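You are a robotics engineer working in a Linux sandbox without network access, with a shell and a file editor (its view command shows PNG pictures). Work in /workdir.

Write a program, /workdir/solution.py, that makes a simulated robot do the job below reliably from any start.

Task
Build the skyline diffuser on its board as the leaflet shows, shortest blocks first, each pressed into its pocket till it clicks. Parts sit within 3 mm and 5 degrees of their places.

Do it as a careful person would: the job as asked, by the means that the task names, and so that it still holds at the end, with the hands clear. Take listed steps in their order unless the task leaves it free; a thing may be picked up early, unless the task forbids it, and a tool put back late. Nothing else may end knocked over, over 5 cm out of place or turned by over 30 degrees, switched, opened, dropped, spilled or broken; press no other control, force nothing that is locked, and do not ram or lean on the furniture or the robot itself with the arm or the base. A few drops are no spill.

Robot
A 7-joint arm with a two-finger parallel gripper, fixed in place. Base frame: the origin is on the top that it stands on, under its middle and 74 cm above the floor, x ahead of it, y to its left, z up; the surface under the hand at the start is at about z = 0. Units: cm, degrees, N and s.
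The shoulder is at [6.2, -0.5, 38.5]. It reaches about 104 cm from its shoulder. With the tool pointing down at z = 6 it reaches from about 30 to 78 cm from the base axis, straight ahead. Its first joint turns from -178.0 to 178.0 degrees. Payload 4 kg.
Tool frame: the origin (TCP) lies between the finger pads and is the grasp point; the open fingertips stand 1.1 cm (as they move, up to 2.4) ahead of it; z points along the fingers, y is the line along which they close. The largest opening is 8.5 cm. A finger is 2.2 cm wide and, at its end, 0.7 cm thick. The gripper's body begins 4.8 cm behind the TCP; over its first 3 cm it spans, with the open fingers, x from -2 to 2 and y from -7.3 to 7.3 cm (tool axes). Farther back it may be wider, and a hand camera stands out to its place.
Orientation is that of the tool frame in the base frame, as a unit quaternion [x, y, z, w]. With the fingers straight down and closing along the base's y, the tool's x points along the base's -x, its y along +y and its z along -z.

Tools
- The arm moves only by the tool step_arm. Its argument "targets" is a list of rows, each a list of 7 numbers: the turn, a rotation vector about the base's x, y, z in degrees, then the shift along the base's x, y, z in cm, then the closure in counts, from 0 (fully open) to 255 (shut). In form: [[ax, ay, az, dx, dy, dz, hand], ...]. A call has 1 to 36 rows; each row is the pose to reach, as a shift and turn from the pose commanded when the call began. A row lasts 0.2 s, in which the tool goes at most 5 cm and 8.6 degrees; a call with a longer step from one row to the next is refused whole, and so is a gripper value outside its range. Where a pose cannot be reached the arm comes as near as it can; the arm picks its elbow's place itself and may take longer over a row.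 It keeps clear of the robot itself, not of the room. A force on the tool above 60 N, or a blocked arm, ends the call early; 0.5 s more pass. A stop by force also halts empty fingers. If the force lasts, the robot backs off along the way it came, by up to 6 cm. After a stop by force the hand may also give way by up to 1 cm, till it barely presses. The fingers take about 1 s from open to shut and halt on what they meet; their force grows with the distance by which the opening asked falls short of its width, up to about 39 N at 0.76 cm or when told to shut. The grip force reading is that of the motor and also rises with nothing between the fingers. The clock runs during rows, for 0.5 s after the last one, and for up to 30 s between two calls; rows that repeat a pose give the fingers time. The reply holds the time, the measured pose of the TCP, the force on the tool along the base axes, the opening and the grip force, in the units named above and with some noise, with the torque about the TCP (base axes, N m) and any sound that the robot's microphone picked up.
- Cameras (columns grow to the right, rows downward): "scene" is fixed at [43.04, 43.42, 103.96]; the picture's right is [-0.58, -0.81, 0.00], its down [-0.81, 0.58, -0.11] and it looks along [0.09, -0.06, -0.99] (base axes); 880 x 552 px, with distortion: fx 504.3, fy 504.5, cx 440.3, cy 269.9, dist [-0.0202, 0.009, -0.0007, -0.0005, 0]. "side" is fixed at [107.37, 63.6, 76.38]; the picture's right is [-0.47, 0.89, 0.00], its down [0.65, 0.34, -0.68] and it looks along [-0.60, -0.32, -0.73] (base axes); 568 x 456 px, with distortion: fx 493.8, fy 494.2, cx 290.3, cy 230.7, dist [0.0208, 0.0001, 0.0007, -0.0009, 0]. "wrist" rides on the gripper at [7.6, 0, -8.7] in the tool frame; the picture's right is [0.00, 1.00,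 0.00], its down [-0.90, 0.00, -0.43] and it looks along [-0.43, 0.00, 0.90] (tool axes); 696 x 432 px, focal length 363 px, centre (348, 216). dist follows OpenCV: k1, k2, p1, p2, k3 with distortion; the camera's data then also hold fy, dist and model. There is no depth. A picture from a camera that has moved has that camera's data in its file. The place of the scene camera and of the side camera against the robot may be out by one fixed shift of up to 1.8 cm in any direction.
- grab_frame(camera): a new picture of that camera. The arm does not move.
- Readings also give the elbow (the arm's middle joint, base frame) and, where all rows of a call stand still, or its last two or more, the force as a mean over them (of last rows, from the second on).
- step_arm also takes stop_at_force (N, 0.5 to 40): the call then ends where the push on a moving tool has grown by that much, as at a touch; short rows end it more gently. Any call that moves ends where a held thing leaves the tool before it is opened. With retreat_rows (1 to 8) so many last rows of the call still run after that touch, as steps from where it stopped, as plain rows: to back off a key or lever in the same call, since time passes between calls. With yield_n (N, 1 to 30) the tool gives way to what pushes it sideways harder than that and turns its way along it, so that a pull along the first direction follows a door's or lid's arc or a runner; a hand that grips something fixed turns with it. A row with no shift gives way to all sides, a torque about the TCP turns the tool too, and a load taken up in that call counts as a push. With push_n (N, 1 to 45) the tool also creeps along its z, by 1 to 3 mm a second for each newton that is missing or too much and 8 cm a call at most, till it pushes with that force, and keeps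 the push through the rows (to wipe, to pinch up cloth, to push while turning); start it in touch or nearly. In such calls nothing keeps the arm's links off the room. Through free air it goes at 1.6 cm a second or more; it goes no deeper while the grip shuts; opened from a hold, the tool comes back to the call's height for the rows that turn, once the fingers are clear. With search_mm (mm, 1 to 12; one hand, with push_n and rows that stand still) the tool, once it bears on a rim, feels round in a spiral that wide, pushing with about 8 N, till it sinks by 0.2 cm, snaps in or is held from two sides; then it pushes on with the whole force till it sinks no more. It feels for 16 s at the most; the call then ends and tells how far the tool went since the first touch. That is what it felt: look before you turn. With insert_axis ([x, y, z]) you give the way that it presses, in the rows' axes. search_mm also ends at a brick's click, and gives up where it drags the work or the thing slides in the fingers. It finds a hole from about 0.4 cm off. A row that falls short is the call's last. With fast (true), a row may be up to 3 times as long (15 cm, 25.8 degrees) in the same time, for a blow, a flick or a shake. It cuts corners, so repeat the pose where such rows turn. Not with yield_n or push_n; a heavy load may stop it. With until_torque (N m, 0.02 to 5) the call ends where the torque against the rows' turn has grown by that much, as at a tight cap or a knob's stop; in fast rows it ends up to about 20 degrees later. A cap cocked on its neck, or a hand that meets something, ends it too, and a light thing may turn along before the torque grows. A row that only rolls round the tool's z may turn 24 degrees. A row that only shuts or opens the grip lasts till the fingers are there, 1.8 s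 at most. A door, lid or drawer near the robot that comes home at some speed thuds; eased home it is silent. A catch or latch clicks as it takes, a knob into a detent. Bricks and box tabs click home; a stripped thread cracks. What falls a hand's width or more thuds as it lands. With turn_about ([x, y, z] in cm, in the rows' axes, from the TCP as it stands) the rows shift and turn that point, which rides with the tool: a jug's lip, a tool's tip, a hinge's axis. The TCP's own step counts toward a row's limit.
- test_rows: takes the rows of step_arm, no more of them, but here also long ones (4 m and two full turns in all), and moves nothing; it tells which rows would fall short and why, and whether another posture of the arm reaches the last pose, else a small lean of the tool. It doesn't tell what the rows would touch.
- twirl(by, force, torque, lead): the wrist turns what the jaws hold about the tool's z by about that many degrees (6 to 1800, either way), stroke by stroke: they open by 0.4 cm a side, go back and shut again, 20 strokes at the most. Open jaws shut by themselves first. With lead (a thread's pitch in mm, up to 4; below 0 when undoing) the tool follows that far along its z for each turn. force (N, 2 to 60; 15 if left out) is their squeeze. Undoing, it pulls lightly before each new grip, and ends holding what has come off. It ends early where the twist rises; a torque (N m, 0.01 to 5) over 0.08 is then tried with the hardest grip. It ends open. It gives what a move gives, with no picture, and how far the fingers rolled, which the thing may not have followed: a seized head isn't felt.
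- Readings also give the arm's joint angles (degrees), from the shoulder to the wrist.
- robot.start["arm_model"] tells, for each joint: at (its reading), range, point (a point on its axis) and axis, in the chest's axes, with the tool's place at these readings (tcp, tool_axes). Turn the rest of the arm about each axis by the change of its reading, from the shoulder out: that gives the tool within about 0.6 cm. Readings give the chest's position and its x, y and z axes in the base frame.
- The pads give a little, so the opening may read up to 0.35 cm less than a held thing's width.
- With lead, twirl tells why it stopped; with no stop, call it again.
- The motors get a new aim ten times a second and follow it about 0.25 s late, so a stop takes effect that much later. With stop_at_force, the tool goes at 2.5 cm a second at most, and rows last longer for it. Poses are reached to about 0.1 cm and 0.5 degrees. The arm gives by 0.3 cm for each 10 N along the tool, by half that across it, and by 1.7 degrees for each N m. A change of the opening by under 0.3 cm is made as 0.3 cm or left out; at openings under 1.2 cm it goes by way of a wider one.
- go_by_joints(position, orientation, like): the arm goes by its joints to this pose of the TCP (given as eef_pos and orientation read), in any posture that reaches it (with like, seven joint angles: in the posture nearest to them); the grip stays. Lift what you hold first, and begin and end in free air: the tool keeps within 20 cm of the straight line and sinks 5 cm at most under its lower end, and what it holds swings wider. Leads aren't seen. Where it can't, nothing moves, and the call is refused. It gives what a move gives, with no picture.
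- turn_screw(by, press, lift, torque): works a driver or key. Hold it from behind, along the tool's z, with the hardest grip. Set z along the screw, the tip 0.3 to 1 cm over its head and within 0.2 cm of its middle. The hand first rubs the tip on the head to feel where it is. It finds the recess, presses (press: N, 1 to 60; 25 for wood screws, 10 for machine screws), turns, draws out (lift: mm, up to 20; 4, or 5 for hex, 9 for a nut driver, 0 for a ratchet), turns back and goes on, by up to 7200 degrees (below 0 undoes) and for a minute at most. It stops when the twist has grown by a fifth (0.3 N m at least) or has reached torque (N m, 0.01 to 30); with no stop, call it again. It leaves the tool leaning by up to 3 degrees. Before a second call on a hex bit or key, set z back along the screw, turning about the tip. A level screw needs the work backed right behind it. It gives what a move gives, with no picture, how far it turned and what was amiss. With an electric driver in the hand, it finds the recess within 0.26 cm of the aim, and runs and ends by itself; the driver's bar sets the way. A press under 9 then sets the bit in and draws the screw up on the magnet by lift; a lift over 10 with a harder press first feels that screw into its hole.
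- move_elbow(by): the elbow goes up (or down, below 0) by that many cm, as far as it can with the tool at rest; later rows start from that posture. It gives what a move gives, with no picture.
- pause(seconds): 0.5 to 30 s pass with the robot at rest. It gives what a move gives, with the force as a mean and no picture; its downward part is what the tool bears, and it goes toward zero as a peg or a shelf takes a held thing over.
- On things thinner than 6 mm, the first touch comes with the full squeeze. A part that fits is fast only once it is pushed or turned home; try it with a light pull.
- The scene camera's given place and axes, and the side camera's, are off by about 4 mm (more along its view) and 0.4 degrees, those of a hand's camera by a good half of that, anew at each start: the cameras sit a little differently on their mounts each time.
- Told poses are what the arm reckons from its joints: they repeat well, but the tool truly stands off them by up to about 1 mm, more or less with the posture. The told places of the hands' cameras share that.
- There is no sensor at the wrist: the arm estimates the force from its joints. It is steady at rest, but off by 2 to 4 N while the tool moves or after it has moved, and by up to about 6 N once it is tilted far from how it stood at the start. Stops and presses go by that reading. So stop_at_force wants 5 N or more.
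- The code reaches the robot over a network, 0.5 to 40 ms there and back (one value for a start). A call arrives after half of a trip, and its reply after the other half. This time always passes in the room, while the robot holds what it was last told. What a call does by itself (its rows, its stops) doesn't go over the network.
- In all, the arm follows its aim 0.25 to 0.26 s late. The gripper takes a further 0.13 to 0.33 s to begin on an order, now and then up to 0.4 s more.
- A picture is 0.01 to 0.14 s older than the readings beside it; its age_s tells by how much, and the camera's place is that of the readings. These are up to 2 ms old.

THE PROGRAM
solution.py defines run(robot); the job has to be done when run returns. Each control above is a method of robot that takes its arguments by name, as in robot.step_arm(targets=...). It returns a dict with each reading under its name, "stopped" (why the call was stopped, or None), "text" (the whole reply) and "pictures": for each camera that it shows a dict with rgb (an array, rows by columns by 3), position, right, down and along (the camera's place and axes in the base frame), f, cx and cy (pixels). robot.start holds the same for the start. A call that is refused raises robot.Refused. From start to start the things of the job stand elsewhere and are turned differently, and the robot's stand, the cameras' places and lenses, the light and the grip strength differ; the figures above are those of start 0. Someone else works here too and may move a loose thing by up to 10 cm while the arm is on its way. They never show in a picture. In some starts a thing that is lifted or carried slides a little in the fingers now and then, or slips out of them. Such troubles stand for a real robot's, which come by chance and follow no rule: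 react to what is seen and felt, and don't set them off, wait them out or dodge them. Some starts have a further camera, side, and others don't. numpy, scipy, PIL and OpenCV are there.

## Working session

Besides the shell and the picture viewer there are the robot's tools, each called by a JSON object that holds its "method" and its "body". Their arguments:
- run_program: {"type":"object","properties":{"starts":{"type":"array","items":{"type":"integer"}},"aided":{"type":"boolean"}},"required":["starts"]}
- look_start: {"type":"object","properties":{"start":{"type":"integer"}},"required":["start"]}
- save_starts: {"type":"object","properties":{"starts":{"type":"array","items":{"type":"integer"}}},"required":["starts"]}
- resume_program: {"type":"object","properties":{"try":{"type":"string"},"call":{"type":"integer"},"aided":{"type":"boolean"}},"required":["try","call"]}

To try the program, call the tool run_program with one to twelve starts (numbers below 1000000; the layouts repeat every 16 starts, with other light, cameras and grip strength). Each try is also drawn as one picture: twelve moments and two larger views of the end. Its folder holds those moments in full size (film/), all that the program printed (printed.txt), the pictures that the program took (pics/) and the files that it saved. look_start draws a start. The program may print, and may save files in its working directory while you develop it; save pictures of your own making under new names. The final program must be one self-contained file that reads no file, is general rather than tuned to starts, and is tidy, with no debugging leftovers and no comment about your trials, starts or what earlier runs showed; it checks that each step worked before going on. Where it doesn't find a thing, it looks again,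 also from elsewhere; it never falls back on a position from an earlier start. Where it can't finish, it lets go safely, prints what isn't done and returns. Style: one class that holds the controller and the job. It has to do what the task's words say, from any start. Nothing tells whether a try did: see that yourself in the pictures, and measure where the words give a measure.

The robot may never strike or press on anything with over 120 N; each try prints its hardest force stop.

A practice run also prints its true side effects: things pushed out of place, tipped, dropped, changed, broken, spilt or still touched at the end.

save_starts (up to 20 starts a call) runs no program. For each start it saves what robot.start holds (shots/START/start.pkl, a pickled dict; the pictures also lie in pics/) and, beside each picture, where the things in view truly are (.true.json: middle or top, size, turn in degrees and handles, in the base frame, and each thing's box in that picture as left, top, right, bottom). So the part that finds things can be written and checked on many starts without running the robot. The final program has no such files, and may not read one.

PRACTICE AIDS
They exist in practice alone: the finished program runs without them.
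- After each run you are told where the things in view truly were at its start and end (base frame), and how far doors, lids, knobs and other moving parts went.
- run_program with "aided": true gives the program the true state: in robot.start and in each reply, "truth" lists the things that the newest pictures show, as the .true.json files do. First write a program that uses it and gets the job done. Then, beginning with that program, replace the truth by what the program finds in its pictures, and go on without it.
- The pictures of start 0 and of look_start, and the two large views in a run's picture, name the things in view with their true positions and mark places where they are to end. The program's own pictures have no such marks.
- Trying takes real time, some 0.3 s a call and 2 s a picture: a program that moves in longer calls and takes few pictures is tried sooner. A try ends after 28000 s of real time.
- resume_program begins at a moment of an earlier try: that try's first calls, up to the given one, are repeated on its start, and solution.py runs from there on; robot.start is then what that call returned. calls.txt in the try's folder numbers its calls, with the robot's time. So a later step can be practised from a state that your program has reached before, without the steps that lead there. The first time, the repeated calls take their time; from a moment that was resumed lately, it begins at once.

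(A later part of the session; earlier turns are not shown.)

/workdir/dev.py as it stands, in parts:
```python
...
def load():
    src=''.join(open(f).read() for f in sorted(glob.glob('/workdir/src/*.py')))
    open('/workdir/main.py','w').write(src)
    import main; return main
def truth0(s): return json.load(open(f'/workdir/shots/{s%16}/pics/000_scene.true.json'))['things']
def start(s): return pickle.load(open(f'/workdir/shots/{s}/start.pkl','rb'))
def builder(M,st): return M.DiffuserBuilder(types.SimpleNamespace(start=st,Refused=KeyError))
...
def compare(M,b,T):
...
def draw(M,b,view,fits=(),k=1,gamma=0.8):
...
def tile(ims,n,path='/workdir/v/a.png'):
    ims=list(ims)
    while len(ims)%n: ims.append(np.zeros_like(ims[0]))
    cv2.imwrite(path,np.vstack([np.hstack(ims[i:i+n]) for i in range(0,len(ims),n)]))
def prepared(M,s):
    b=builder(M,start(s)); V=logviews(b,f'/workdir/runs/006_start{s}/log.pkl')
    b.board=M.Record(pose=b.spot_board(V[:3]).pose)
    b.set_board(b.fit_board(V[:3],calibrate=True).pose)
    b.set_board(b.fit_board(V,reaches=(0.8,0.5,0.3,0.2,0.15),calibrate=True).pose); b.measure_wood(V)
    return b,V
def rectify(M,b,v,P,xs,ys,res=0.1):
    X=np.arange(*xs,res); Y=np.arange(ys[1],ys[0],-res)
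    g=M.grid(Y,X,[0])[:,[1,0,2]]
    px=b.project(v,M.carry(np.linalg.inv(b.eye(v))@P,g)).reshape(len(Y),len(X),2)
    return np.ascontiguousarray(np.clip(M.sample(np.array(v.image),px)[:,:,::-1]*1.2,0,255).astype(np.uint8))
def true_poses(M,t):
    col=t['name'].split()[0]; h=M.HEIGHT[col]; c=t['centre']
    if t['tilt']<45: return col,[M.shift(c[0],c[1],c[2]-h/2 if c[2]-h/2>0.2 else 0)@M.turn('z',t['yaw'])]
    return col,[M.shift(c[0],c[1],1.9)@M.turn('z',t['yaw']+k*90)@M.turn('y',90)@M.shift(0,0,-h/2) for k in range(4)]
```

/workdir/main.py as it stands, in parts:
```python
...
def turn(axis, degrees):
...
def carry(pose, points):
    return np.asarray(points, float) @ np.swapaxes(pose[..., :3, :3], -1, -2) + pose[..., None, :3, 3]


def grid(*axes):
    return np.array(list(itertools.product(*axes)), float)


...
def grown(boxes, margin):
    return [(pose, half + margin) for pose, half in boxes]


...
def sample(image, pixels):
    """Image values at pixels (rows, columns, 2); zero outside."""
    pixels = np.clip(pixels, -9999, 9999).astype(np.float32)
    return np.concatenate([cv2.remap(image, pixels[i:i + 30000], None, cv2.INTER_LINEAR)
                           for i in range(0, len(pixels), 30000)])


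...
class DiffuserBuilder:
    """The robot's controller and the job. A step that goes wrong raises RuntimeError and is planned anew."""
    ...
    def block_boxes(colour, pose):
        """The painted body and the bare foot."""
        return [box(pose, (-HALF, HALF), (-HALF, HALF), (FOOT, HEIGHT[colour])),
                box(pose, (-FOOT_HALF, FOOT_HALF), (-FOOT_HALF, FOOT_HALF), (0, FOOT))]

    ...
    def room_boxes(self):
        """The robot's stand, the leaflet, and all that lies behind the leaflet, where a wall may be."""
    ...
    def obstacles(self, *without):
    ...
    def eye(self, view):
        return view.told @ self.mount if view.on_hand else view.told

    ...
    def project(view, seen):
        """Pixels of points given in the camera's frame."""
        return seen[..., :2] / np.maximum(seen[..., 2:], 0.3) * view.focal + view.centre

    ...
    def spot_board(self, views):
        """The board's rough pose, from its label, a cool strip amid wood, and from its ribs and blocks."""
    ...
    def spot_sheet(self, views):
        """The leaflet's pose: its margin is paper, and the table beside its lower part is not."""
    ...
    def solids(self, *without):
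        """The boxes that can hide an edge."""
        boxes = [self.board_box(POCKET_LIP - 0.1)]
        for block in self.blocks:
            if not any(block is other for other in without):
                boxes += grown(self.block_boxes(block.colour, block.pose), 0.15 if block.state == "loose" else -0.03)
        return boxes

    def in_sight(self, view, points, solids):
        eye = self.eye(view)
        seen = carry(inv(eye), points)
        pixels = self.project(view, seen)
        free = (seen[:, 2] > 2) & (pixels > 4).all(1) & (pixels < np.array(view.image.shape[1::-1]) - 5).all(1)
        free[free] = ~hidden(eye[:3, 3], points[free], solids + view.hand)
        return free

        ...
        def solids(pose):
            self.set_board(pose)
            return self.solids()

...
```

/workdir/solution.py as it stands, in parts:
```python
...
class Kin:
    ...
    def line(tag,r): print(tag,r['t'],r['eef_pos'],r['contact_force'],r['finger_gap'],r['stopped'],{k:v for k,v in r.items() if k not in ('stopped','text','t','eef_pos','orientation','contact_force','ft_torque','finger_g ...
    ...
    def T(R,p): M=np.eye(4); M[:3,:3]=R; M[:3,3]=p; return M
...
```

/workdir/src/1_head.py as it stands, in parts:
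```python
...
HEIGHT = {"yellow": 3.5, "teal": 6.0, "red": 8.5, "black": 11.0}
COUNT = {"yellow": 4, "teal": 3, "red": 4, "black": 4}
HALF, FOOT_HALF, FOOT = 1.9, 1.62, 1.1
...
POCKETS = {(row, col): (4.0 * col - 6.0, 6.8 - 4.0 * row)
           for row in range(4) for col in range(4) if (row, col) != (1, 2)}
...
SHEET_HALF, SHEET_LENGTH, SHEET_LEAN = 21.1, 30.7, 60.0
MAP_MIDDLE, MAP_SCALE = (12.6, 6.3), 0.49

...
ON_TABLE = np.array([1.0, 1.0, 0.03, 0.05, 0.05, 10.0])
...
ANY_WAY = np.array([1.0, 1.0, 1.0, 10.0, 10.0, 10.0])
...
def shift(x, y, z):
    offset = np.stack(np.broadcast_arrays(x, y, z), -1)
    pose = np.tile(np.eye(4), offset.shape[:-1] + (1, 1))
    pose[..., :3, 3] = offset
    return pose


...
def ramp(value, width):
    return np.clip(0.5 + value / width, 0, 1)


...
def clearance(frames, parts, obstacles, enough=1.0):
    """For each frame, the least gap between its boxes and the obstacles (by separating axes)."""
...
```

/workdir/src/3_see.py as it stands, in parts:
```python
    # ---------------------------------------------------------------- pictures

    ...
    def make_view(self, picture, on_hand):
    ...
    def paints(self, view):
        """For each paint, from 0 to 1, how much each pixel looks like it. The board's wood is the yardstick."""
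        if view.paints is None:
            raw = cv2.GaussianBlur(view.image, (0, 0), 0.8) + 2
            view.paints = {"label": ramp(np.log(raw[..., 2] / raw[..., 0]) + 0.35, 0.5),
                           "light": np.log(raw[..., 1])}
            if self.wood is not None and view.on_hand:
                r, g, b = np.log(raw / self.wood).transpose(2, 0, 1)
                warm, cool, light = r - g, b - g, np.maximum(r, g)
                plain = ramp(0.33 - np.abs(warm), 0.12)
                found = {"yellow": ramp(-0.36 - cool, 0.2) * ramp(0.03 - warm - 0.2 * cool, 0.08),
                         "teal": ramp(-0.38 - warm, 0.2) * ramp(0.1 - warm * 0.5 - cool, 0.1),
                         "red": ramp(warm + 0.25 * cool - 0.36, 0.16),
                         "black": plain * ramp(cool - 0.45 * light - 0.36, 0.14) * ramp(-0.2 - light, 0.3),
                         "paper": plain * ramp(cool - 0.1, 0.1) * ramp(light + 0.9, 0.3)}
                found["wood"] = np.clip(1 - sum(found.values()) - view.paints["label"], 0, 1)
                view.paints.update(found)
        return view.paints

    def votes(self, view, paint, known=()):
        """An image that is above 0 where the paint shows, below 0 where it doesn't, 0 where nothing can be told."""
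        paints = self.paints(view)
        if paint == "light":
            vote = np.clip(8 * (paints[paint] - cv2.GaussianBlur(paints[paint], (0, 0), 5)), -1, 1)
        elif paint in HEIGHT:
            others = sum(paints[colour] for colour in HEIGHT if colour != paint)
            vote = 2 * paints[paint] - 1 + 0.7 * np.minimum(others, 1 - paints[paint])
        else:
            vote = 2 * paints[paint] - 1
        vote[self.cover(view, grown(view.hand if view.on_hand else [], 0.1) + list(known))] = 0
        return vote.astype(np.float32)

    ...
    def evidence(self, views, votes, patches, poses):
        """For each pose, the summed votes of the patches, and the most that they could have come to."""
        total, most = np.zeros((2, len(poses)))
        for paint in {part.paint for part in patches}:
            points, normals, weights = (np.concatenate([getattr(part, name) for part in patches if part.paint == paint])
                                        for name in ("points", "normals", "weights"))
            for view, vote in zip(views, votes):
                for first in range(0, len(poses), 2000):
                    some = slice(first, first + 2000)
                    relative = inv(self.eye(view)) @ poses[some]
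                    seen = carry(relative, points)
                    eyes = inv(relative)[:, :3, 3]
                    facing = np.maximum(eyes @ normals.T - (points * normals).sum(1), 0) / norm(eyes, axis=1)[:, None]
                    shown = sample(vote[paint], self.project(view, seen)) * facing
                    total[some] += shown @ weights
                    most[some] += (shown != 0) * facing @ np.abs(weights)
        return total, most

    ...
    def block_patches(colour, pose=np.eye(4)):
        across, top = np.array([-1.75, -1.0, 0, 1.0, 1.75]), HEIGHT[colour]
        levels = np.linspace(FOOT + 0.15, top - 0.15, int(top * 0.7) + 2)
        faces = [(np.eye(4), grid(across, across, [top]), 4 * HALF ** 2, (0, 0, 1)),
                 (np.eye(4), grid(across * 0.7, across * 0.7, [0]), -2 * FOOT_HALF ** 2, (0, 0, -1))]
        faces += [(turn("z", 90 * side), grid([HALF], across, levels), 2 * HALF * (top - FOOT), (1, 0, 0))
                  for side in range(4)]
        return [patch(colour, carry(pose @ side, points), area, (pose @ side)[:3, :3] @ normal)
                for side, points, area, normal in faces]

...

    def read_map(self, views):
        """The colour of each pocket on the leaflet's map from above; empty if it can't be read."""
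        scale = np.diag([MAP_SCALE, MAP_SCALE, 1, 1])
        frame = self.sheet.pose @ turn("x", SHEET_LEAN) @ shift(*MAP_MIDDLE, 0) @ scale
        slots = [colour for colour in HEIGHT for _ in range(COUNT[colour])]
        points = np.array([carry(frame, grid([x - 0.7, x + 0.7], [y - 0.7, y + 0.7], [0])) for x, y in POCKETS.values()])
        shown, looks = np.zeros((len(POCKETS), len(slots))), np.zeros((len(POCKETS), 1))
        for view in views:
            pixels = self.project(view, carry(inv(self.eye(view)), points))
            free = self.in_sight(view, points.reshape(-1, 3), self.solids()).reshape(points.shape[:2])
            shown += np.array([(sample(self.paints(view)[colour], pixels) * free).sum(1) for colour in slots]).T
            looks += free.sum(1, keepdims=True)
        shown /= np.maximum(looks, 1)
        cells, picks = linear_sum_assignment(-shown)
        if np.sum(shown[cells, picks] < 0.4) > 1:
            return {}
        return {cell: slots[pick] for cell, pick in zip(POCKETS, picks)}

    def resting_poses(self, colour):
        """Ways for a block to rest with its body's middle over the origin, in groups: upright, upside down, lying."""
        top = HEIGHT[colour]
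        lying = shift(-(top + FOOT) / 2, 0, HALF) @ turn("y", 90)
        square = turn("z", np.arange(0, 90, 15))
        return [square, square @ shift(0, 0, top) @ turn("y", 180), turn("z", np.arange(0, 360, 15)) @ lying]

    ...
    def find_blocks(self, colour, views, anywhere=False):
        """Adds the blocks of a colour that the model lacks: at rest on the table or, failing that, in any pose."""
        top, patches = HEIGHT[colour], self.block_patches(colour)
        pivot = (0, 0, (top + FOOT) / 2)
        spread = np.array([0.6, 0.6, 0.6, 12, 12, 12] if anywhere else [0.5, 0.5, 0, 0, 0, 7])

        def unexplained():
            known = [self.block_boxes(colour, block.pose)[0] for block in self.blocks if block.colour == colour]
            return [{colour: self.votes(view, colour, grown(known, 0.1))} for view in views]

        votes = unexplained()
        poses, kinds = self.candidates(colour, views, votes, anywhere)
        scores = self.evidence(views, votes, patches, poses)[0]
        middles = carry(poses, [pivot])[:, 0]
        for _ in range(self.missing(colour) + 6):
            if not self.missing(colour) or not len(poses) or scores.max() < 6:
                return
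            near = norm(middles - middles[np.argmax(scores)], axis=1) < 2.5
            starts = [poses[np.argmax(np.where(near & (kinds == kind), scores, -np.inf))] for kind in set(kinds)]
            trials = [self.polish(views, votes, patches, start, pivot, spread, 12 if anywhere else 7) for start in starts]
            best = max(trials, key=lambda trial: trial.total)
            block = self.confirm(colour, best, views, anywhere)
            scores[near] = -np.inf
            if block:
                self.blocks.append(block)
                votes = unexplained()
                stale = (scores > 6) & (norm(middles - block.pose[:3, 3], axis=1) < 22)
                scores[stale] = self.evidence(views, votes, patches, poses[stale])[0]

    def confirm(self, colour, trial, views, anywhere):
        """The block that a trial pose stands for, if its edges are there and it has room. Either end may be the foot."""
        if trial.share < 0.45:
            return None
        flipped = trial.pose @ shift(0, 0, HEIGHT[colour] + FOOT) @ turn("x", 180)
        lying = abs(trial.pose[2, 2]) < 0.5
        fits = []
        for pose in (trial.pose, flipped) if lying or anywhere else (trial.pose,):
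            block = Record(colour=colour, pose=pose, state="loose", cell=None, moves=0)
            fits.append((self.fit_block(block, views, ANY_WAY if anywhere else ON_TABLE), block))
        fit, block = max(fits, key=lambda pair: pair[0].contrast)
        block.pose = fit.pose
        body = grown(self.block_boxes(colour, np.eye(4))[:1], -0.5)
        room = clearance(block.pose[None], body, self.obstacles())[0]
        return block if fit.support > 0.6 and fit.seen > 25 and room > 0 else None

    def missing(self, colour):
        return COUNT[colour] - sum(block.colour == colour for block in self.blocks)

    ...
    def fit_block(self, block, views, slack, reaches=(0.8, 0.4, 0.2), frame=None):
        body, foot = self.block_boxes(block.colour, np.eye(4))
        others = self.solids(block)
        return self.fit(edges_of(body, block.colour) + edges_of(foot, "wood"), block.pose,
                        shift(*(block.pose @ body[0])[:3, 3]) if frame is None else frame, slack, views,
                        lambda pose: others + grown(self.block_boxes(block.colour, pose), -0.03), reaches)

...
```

View /workdir/v/a.png

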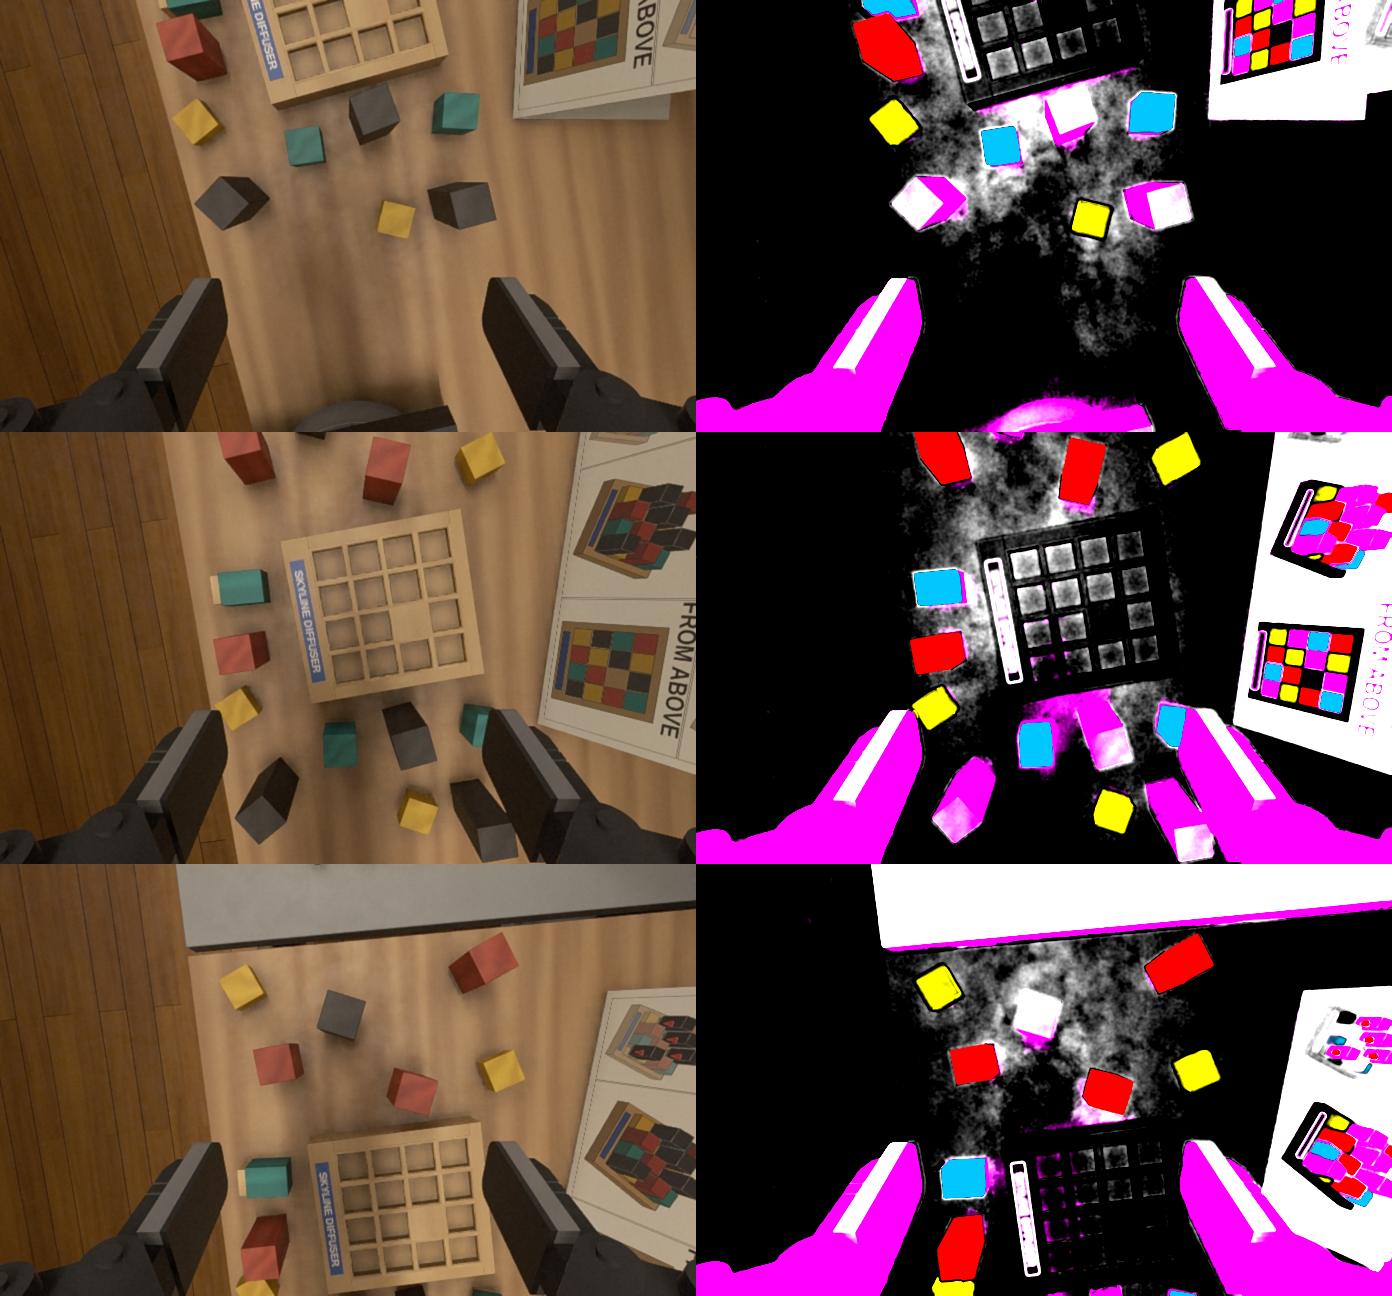

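```bash
cd /workdir && cat > t8.py <<'E'
from dev import *
M=load()
A={'top':[],'side':[],'table':[],'board':[]}
for s in (0,2,12,13,14):
    b,V=prepared(M,s); b.sheet=b.spot_sheet(V)
    for t in truth0(s)[1:]:
        col,P=true_poses(M,t); b.blocks.append(M.Record(colour=col,pose=P[0],state='loose',t=t))
    for v in V:
        raw=np.log((cv2.GaussianBlur(v.image,(0,0),.8)+2)/b.wood).astype(np.float32)
        def get(P,sol):
            P=P[b.in_sight(v,P,sol)]
            if not len(P): return np.zeros((0,3))
            return M.sample(raw,b.project(v,M.carry(np.linalg.inv(b.eye(v)),P))[None])[0]
        for k in b.blocks:
            if k.colour=='black' and k.t['tilt']<45:
                A['top'].append(get(M.carry(k.pose,M.grid([-1,0,1],[-1,0,1],[11])),b.solids(k)))
                for q in range(4):
                    F=k.pose@M.turn('z',90*q); e=np.linalg.inv(F)@b.eye(v)
                    if e[0,3]>6: A['side'].append(get(M.carry(F,M.grid([1.9],[-1,1],[3,6,9])),b.solids(k)))
        P=M.carry(b.board.pose,M.grid(np.arange(-28,28,1.),np.arange(-20,12,1.),[0]))
        A['table'].append(get(P,M.grown(b.solids()+b.room_boxes(),0.6)+M.grown(v.hand,.3)))
        A['board'].append(get(M.carry(b.board.pose,M.grid(np.arange(-9,9,.5),np.arange(-7,10,.5),[4.4])),M.grown(b.solids()[1:],0.6)+M.grown(v.hand,.3)))
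im=np.full((700,900,3),255,np.uint8)
for k,c in (('table',(0,160,0)),('board',(0,200,255)),('side',(255,0,0)),('top',(0,0,255))):
    X=np.concatenate(A[k]); r,g,bl=X.T; cool=bl-g; light=np.maximum(r,g); warm=r-g
    for w in (0.3,0.45,0.6): print(k,w,np.percentile(cool-w*light,[1,5,25,50,75,95,99]))
    for w in (0.45,): print(k,'b-r',w,np.percentile(bl-r-w*light*1.5,[1,5,25,50,75,95,99]))
    for x,y in zip(light,bl-r): cv2.circle(im,(int(750+x*300),int(450-y*500)),1,c,-1)
for x in (-2,-1.5,-1,-.5,0): cv2.line(im,(int(750+x*300),0),(int(750+x*300),700),(0,0,0))
for y in (-.2,0,.2,.4,.6): cv2.line(im,(0,int(450-y*500)),(900,int(450-y*500)),(0,0,0))
cv2.imwrite('v/a.png',im)
E
python t8.py
```

```text
table 0.3 [-0.03 -0.    0.04  0.08  0.13  0.2   0.26]
table 0.45 [-0.03 -0.01  0.04  0.1   0.16  0.28  0.38]
table 0.6 [-0.05 -0.01  0.05  0.12  0.2   0.37  0.51]
table b-r 0.45 [-0.09 -0.06  0.02  0.09  0.18  0.36  0.51]
board 0.3 [-0.14 -0.04  0.02  0.08  0.14  0.23  0.29]
board 0.45 [-0.08 -0.05  0.04  0.12  0.21  0.34  0.42]
board 0.6 [-0.1  -0.06  0.06  0.16  0.28  0.45  0.56]
board b-r 0.45 [-0.1  -0.06  0.05  0.16  0.28  0.48  0.6 ]
side 0.3 [0.14 0.22 0.39 0.49 0.6  0.73 0.87]
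side 0.45 [0.26 0.42 0.64 0.76 0.88 1.05 1.27]
side 0.6 [0.36 0.58 0.87 1.02 1.17 1.37 1.65]
side b-r 0.45 [0.32 0.57 0.91 1.07 1.25 1.49 1.81]
top 0.3 [0.46 0.48 0.51 0.54 0.58 0.67 0.69]
top 0.45 [0.55 0.58 0.62 0.66 0.73 0.9  0.93]
top 0.6 [0.63 0.67 0.72 0.77 0.87 1.12 1.17]
top b-r 0.45 [0.81 0.87 0.93 0.98 1.07 1.34 1.39]
```

View /workdir/v/a.png

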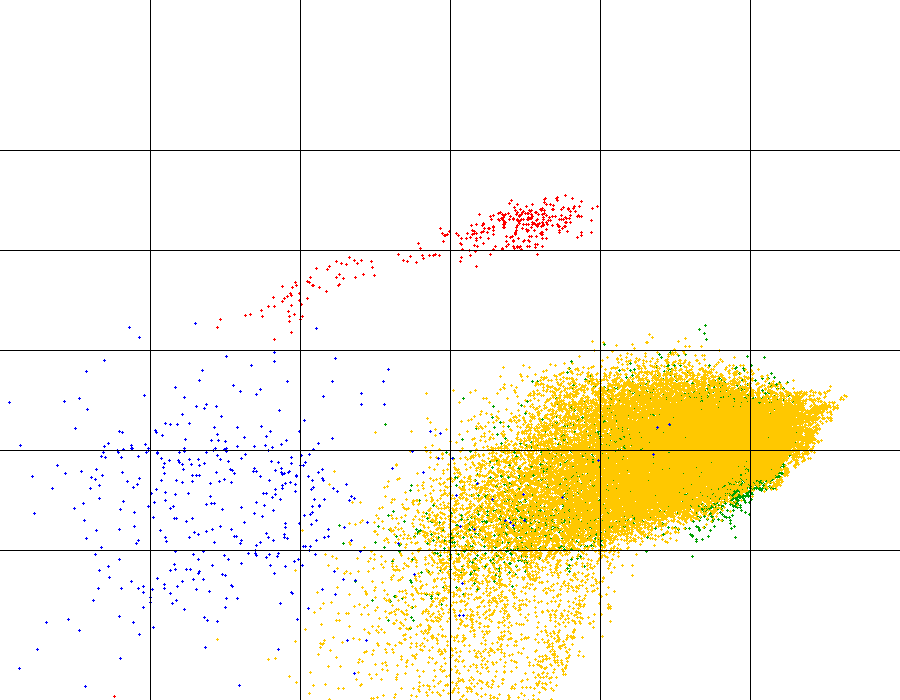

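```bash
cd /workdir && python - <<'E'
s=open('src/3_see.py').read()
s=s.replace('''ramp(cool - 0.45 * light - 0.36, 0.14)''','''ramp(b - r - 0.67 * light - 0.6, 0.25)''')
a=s.index("            best = max(trials, key=lambda trial: trial.total)\n            block = self.confirm"); b=s.index("            scores[near] = -np.inf")
s=s[:a]+"            block = self.confirm(colour, trials, views, ANY_WAY if anywhere else ON_TABLE)\n"+s[b:]
a=s.index("    def confirm"); b=s.index("    def missing")
s=s[:a]+'''    def confirm(self, colour, trials, views, slack):
        """Of trial poses, the block whose edges show best and that has room, if any. Either end may be the foot."""
        best, found = 0, None
        body = grown(self.block_boxes(colour, np.eye(4))[:1], -0.5)
        for trial in trials:
            if trial.share < 0.45 or trial.total < 0.5 * max(other.total for other in trials):
                continue
            flipped = trial.pose @ shift(0, 0, HEIGHT[colour] + FOOT) @ turn("x", 180)
            for pose in (trial.pose,) if slack is ON_TABLE and abs(flipped[2, 2]) > 0.5 else (trial.pose, flipped):
                block = Record(colour=colour, pose=pose, state="loose", cell=None, moves=0)
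                fit = self.fit_block(block, views, slack)
                block.pose = fit.pose
                if (fit.support > 0.6 and fit.seen > 25 and fit.contrast > best
                        and clearance(fit.pose[None], body, self.obstacles())[0] > 0):
                    best, found = fit.contrast, block
        return found

'''+s[b:]
a=s.index("    def read_map"); b=s.index("    def resting_poses")
s=s[:a]+'''    def read_map(self, views):
        """The colour of each pocket on the leaflet's map from above; empty if it can't be read."""
        slots = [colour for colour in HEIGHT for _ in range(COUNT[colour])]
        marks = np.array([grid([x - 1, x + 1], [y - 1, y + 1], [0]) for x, y in POCKETS.values()]) * MAP_SCALE
        best, colours = 0, {}
        for x, y in MAP_MIDDLE + grid(np.linspace(-1.2, 1.2, 7), np.linspace(-0.8, 0.8, 5)):
            points = carry(self.sheet.pose @ turn("x", SHEET_LEAN) @ shift(x, y, 0), marks)
            shown, looks = np.zeros((len(POCKETS), len(slots))), np.zeros((len(POCKETS), 1))
            for view in views:
                pixels = self.project(view, carry(inv(self.eye(view)), points))
                free = self.in_sight(view, points.reshape(-1, 3), self.solids()).reshape(points.shape[:2])
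                shown += np.array([(sample(self.paints(view)[colour], pixels) * free).sum(1) for colour in slots]).T
                looks += free.sum(1, keepdims=True)
            shown /= np.maximum(looks, 1)
            cells, picks = linear_sum_assignment(-shown)
            if shown[cells, picks].sum() > best and np.sum(shown[cells, picks] < 0.5) <= 1:
                best, colours = shown[cells, picks].sum(), {cell: slots[pick] for cell, pick in zip(POCKETS, picks)}
        return colours

'''+s[b:]
open('src/3_see.py','w').write(s)
s=open('src/1_head.py').read()
s=s.replace("(12.6, 6.3), 0.49","(12.75, 6.6), 0.515")
open('src/1_head.py','w').write(s)
E
cat > t6.py <<'E'
from dev import *
M=load()
for s in (0,2,12,13,14):
  for n in (6,3):
    b,V=prepared(M,s); V=V[:n]; b.sheet=b.spot_sheet(V); t=time.time()
    c=b.read_map(V); print('  ',''.join(c.get((i,j),'-')[0]+('/' if j==3 else '') for i in range(4) for j in range(4)),round(time.time()-t,1))
    for c in reversed(M.HEIGHT): b.find_blocks(c,V)
    C=compare(M,b,truth0(s))
    print(s,n,len(b.blocks),round(time.time()-t,1),' '.join(f'{c[0]}{e:.2f}/{y:.0f}/{tl:.0f}' for c,e,y,tl in C))
    for t in truth0(s)[1:]:
        col,P=true_poses(M,t)
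        if any(np.linalg.norm(M.carry(k.pose,[(0,0,M.HEIGHT[k.colour]/2)])[0]-t['centre'])<1 for k in b.blocks): continue
        votes=[{col:b.votes(v,col)} for v in V]
        tot,most=b.evidence(V,votes,b.block_patches(col),np.array(P)); i=np.argmax(tot)
        k=M.Record(colour=col,pose=P[i],state='loose'); f=b.fit_block(k,V,M.ON_TABLE)
        print('  MISS',col,t['centre'],t['tilt'],tot[i].round(1),most[i].round(1),round(f.support,2),f.seen,M.carry(np.linalg.inv(b.board.pose),[t['centre']])[0])
E
python t6.py
```

```text
   ----/----/----/----/ 0.1
0 6 15 9.2 b0.15/-1/0 b0.12/-1/0 b0.18/1/0 b0.11/-0/0 r0.19/-0/0 r0.18/1/0 r0.09/-0/0 r0.18/1/0 t0.10/0/0 t0.08/-1/-0 t0.17/-1/0 y0.21/-0/0 y0.14/-0/0 y0.08/0/0 y0.20/-0/0
   ----/----/----/----/ 0.1
0 3 11 5.3 b0.17/0/0 r0.15/-0/0 r0.15/1/0 r0.09/-0/0 r0.19/1/0 t0.09/1/0 t0.16/-1/0 y0.18/-0/0 y0.14/-0/0 y0.14/-1/0 y1.05/0/90
  MISS yellow [50.4, 42.1, 1.8] 0 8.5 15.3 0.63 49 [  2.77 -20.95   1.83]
  MISS teal [26.2, 26.9, 1.9] 90 25.6 39.4 0.85 204 [28.38 -8.27  1.93]
  MISS black [32.6, 39.6, 5.5] 0 14.7 35.5 0.91 154 [ 20.73 -20.26   5.53]
  MISS black [77.0, 29.0, 5.5] 0 10.2 19.2 0.85 71 [-22.37  -5.22   5.53]
  MISS black [33.4, 12.7, 5.5] 0 22.3 30.7 0.92 205 [22.65  6.59  5.53]
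   rybt/tb-r/byry/yrtb/ 0.1
2 6 13 9.5 b0.13/0/-0 b0.12/1/0 r0.19/-1/0 r0.19/-0/0 r0.18/-1/0 r0.22/-0/-0 t0.07/0/0 t0.10/0/0 t0.15/-0/0 y0.16/0/0 y0.16/0/0 y0.13/0/0 y0.20/-0/0
  MISS black [14.5, 23.3, 5.5] 0 22.1 40.5 0.92 177 [ 29.66 -11.72   5.52]
  MISS black [52.4, 59.8, 5.5] 0 17.7 40.7 0.88 107 [-22.85  -8.41   5.55]
   rybt/tb-r/byry/yrtb/ 0.1
2 3 13 4.2 b0.12/0/-0 b0.14/1/0 r0.18/-1/0 r0.15/-1/0 r0.16/-1/-0 r0.19/0/0 t0.09/0/0 t0.09/0/0 t0.14/-0/0 y0.15/0/0 y0.17/0/0 y1.22/0/90 y0.19/0/0
  MISS yellow [16.5, 38.5, 1.8] 0 9.1 15.5 0.56 64 [ 17.1  -20.5    1.82]
  MISS black [14.5, 23.3, 5.5] 0 18.7 29.9 0.92 126 [ 29.66 -11.72   5.52]
  MISS black [52.4, 59.8, 5.5] 0 8.5 15.3 0.81 27 [-22.85  -8.41   5.55]
   rybt/tb-r/byry/yrtb/ 0.1
12 6 14 7.5 b0.20/-3/-0 b0.06/-0/0 b0.31/1/0 b0.25/-0/0 r0.24/0/0 r0.06/-0/0 r0.17/1/0 t0.25/-1/0 t0.17/0/0 t0.17/-0/0 y0.14/1/0 y0.20/-0/0 y0.05/1/0 y0.24/1/0
  MISS red [83.2, -3.9, 4.3] 0 27.4 53.2 0.88 255 [-22.27   3.52   4.32]
   rybt/tb-r/byry/yrtb/ 0.0
12 3 14 3.8 b0.21/-3/0 b0.09/-1/0 b0.33/1/0 r0.25/0/0 r0.19/1/0 r0.06/-0/0 r0.12/1/0 t0.22/-1/0 t0.20/-0/0 t0.17/-0/0 y0.12/1/0 y0.22/1/0 y0.23/-0/0 y0.05/1/0
  MISS black [31.7, -2.6, 5.5] 0 16.1 21.8 0.8 129 [29.23  2.    5.47]
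   rybt/tb-r/byry/yrtb/ 0.1
13 6 14 6.7 b0.18/-0/0 b0.11/-1/0 b0.19/-1/0 b0.19/0/0 r0.09/-1/0 r0.17/-0/0 r0.14/-1/0 r0.18/-0/0 t0.15/-0/0 t0.15/0/0 y0.07/0/0 y0.13/-0/0 y0.09/-0/0 y0.19/-1/0
  MISS teal [38.5, -8.8, 3.0] 0 12.0 71.6 0.88 123 [22.39 -3.98  3.01]
   rybt/tb-r/byry/yrtb/ 0.1
13 3 13 3.7 b0.12/0/0 b0.18/0/0 r0.10/-0/0 r0.16/-0/0 r0.20/1/0 r0.12/-0/0 t0.12/0/0 t0.14/-0/0 t0.11/-0/0 y0.07/-0/0 y0.10/-0/0 y0.14/-0/0 y0.18/-0/0
  MISS black [38.0, 9.1, 5.5] 0 27.8 51.7 0.88 254 [ 19.43 -21.64   5.51]
  MISS black [78.1, -8.6, 5.5] 0 22.6 31.0 0.94 115 [-16.5    3.46   5.53]
   rybt/tb-r/byry/yrtb/ 0.1
14 6 14 7.0 b0.12/1/0 b0.19/1/0 b0.19/-1/0 b0.12/1/0 r0.18/0/0 r0.13/1/0 r0.15/0/0 r0.16/-1/0 t0.22/0/0 t0.17/-0/0 t0.15/-0/0 y0.14/0/0 y0.18/-0/0 y0.21/-1/0
  MISS yellow [87.1, 5.2, 1.8] 0 7.4 24.6 0.7 125 [-28.36 -15.04   1.81]
   rybt/tb-r/byry/yrtb/ 0.0
14 3 14 3.3 b0.13/1/0 b0.18/1/0 b0.14/1/0 r0.18/0/0 r0.13/-0/0 r0.15/1/0 r0.17/-0/0 t0.21/0/0 t0.15/-1/0 t0.17/-0/0 y0.14/0/0 y0.20/-0/0 y0.16/0/0 y0.19/-0/0
  MISS black [82.3, -5.9, 5.5] 0 6.4 14.2 0.78 49 [-23.14  -4.14   5.52]
```

```bash
cd /workdir && cat > t9.py <<'E'
from dev import *
M=load()
ims=[]
for s,xy in ((2,(14.5,23.3)),(2,(52.4,59.8)),(14,(87.1,5.2)),(13,(38.5,-8.8)),(12,(83.2,-3.9)),(0,(32.6,39.6))):
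    b,V=prepared(M,s); b.sheet=b.spot_sheet(V)
    t=min(truth0(s),key=lambda t:np.linalg.norm(np.array(t['centre'][:2])-xy)); col,P=true_poses(M,t)
    for v in V:
        vote=b.votes(v,col); c=b.project(v,M.carry(np.linalg.inv(b.eye(v)),[t['centre']]))[0]
        im=np.hstack([cv2.getRectSubPix(draw(M,b,v),(100,100),tuple(c)),cv2.getRectSubPix(cv2.cvtColor((vote*127+127).clip(0,255).astype(np.uint8),cv2.COLOR_GRAY2BGR),(100,100),tuple(c))])
        for p in b.block_patches(col):
            e=np.linalg.inv(P[0])@b.eye(v)
            if (e[:3,3]-p.points[0])@p.normals[0]>0:
                for q in b.project(v,M.carry(np.linalg.inv(b.eye(v))@P[0],p.points))-c+49.5: cv2.circle(im,(int(q[0]+100.5),int(q[1]+.5)),0,(0,0,255),-1)
        ims.append(cv2.resize(im,None,fx=1.3,fy=1.3))
tile(ims,6)
E
python t9.py
```

```text
(no output)
```

View /workdir/v/a.png

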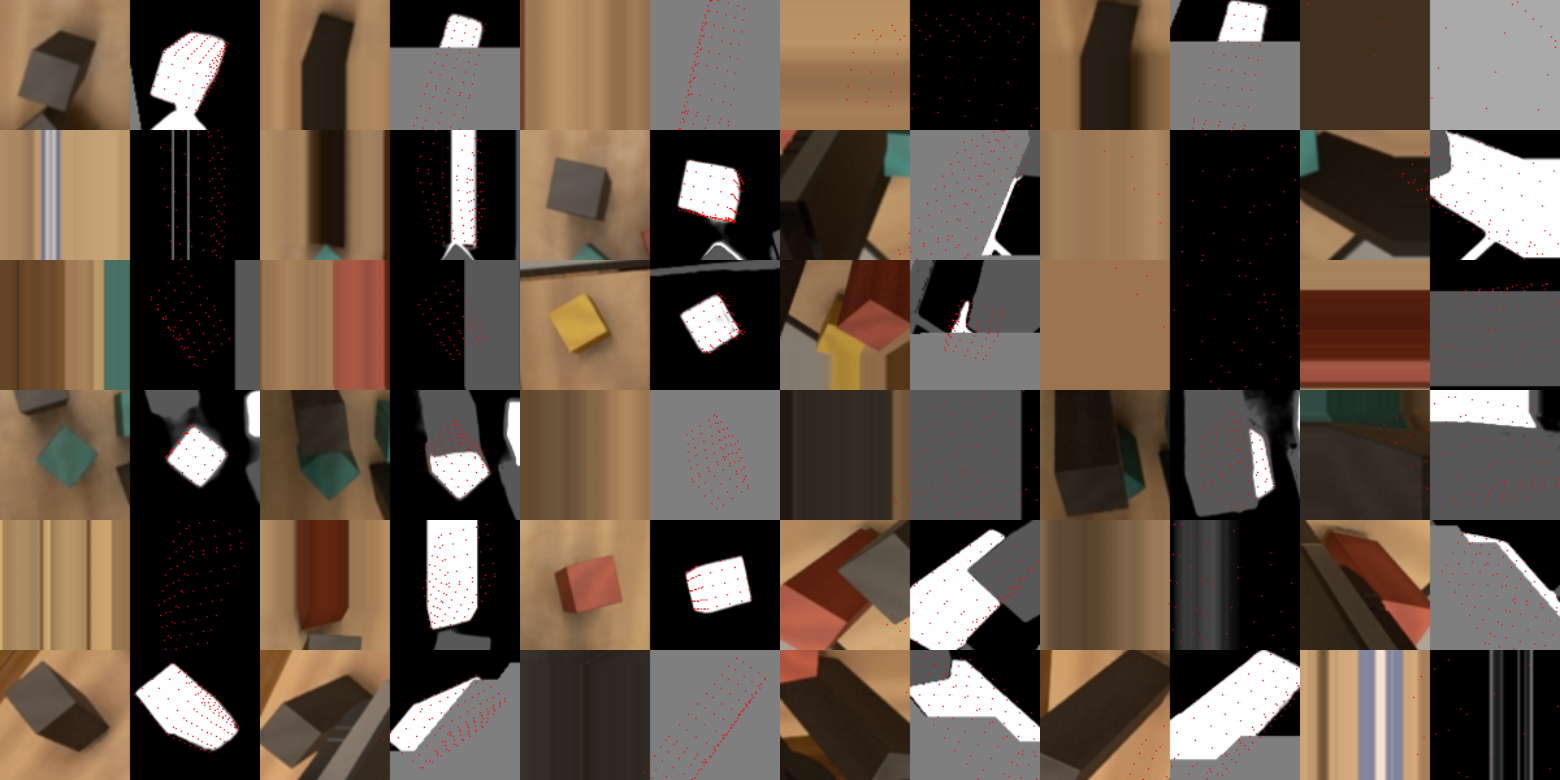

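```bash
cd /workdir && python - <<'E'
s=open('src/3_see.py').read()
s=s.replace("np.array([-1.75, -1.0, 0, 1.0, 1.75])","np.linspace(-1.55, 1.55, 5)")
s=s.replace("np.linspace(FOOT + 0.15, top - 0.15, int(top * 0.7) + 2)","np.linspace(FOOT + 0.35, top - 0.35, int(top * 0.7) + 1)")
s=s.replace("+ 0.7 * np.minimum(others","+ 0.9 * np.minimum(others")
s=s.replace("most[some] += (shown != 0) * facing @ np.abs(weights)","most[some] += np.abs(shown) @ np.abs(weights)")
open('src/3_see.py','w').write(s)
E
cat > t2.py <<'E'
from dev import *
M=load()
ims=[]
for s in range(16):
    st=start(s); b=builder(M,st); v=b.make_view(st['pictures']['scene'],False)
    im=rectify(M,b,v,M.shift(0,0,6),(-25,35),(-30,40),0.2)
    cv2.rectangle(im,(int((25-10.5)/.2),int((40-23)/.2)),(int((25+13.5)/.2),int((40+14.5)/.2)),(0,255,0))
    cv2.putText(im,str(s),(5,25),0,0.9,(0,255,0),2)
    ims.append(im)
tile(ims,6)
for s in range(16):
    print(s,sorted([(round(np.hypot(*t['centre'][:2])),t['centre'][:2]) for t in truth0(s)])[:2],M.DiffuserBuilder(types.SimpleNamespace(start=start(s))).shoulder)
E
python t2.py
```

```text
0 [(36, [33.4, 12.7]), (38, [26.2, 26.9])] [ 5.99  0.   38.49]
1 [(29, [22.5, -18.9]), (31, [27.6, -15.0])] [ 5.99  0.01 38.48]
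2 [(27, [14.5, 23.3]), (31, [24.9, 17.8])] [ 6.    0.01 38.47]
3 [(37, [34.5, -13.3]), (38, [36.7, 10.0])] [ 6.01  0.01 38.49]
4 [(29, [16.0, -23.9]), (30, [24.3, -16.9])] [ 5.99 -0.01 38.48]
5 [(26, [12.1, -23.5]), (35, [26.4, -23.4])] [ 6.    0.01 38.49]
6 [(30, [29.8, 1.1]), (31, [29.4, -10.2])] [ 6.01 -0.01 38.49]
7 [(25, [10.5, -23.0]), (28, [24.6, -13.9])] [ 5.96  0.   38.48]
8 [(35, [34.7, 2.0]), (40, [38.2, 12.0])] [ 6.    0.01 38.48]
9 [(34, [33.5, -5.0]), (36, [36.2, 3.5])] [ 5.98  0.   38.49]
10 [(32, [31.3, 8.2]), (33, [33.2, -4.1])] [ 6.   -0.01 38.48]
11 [(28, [23.1, -16.4]), (29, [19.4, -21.4])] [ 6.    0.   38.48]
12 [(32, [31.7, -2.6]), (41, [38.5, 14.0])] [ 6.01 -0.02 38.47]
13 [(35, [35.4, 2.2]), (38, [34.7, -15.2])] [ 5.99 -0.01 38.49]
14 [(36, [33.6, -12.2]), (39, [34.3, -18.9])] [ 6.01  0.   38.49]
15 [(37, [36.4, -7.4]), (38, [35.1, 14.4])] [ 6.02  0.02 38.46]
```

View /workdir/v/a.png

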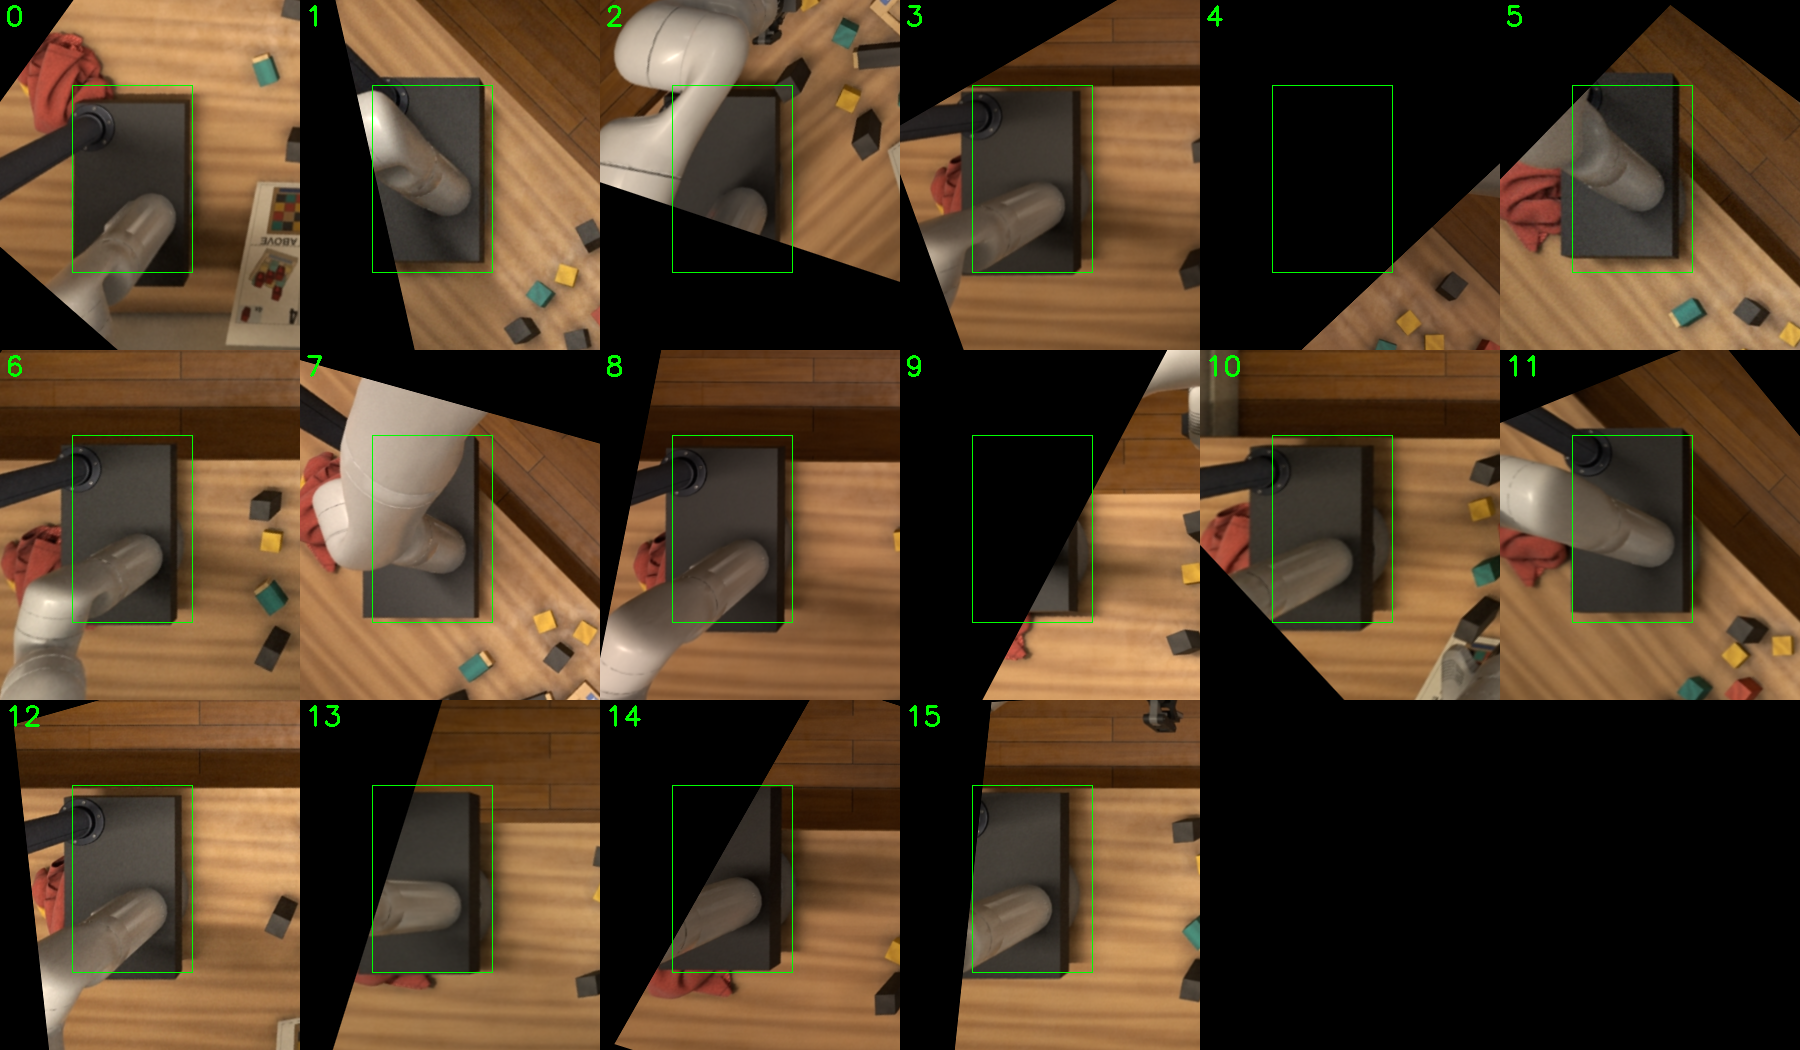

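```bash
cd /workdir && cat > t2.py <<'E'
from dev import *
M=load()
ims=[]
for s in (0,1,2,3,5,6,7,8,10,11,12,15):
    st=start(s); b=builder(M,st); v=b.make_view(st['pictures']['scene'],False)
    r=b.spot_board([v]); T=truth0(s)[0]; v.told[:2,3]-=r.pose[:2,3]-T['centre'][:2]
    im=rectify(M,b,v,M.shift(0,0,10),(-15,25),(-20,30),0.125)
    cv2.rectangle(im,(int((15-10)/.125),int((30-22)/.125)),(int((15+12)/.125),int((30+12)/.125)),(0,255,0))
    cv2.putText(im,str(s),(5,25),0,0.9,(0,255,0),2)
    ims.append(im)
tile(ims,6)
E
python t2.py
```

```text
(no output)
```

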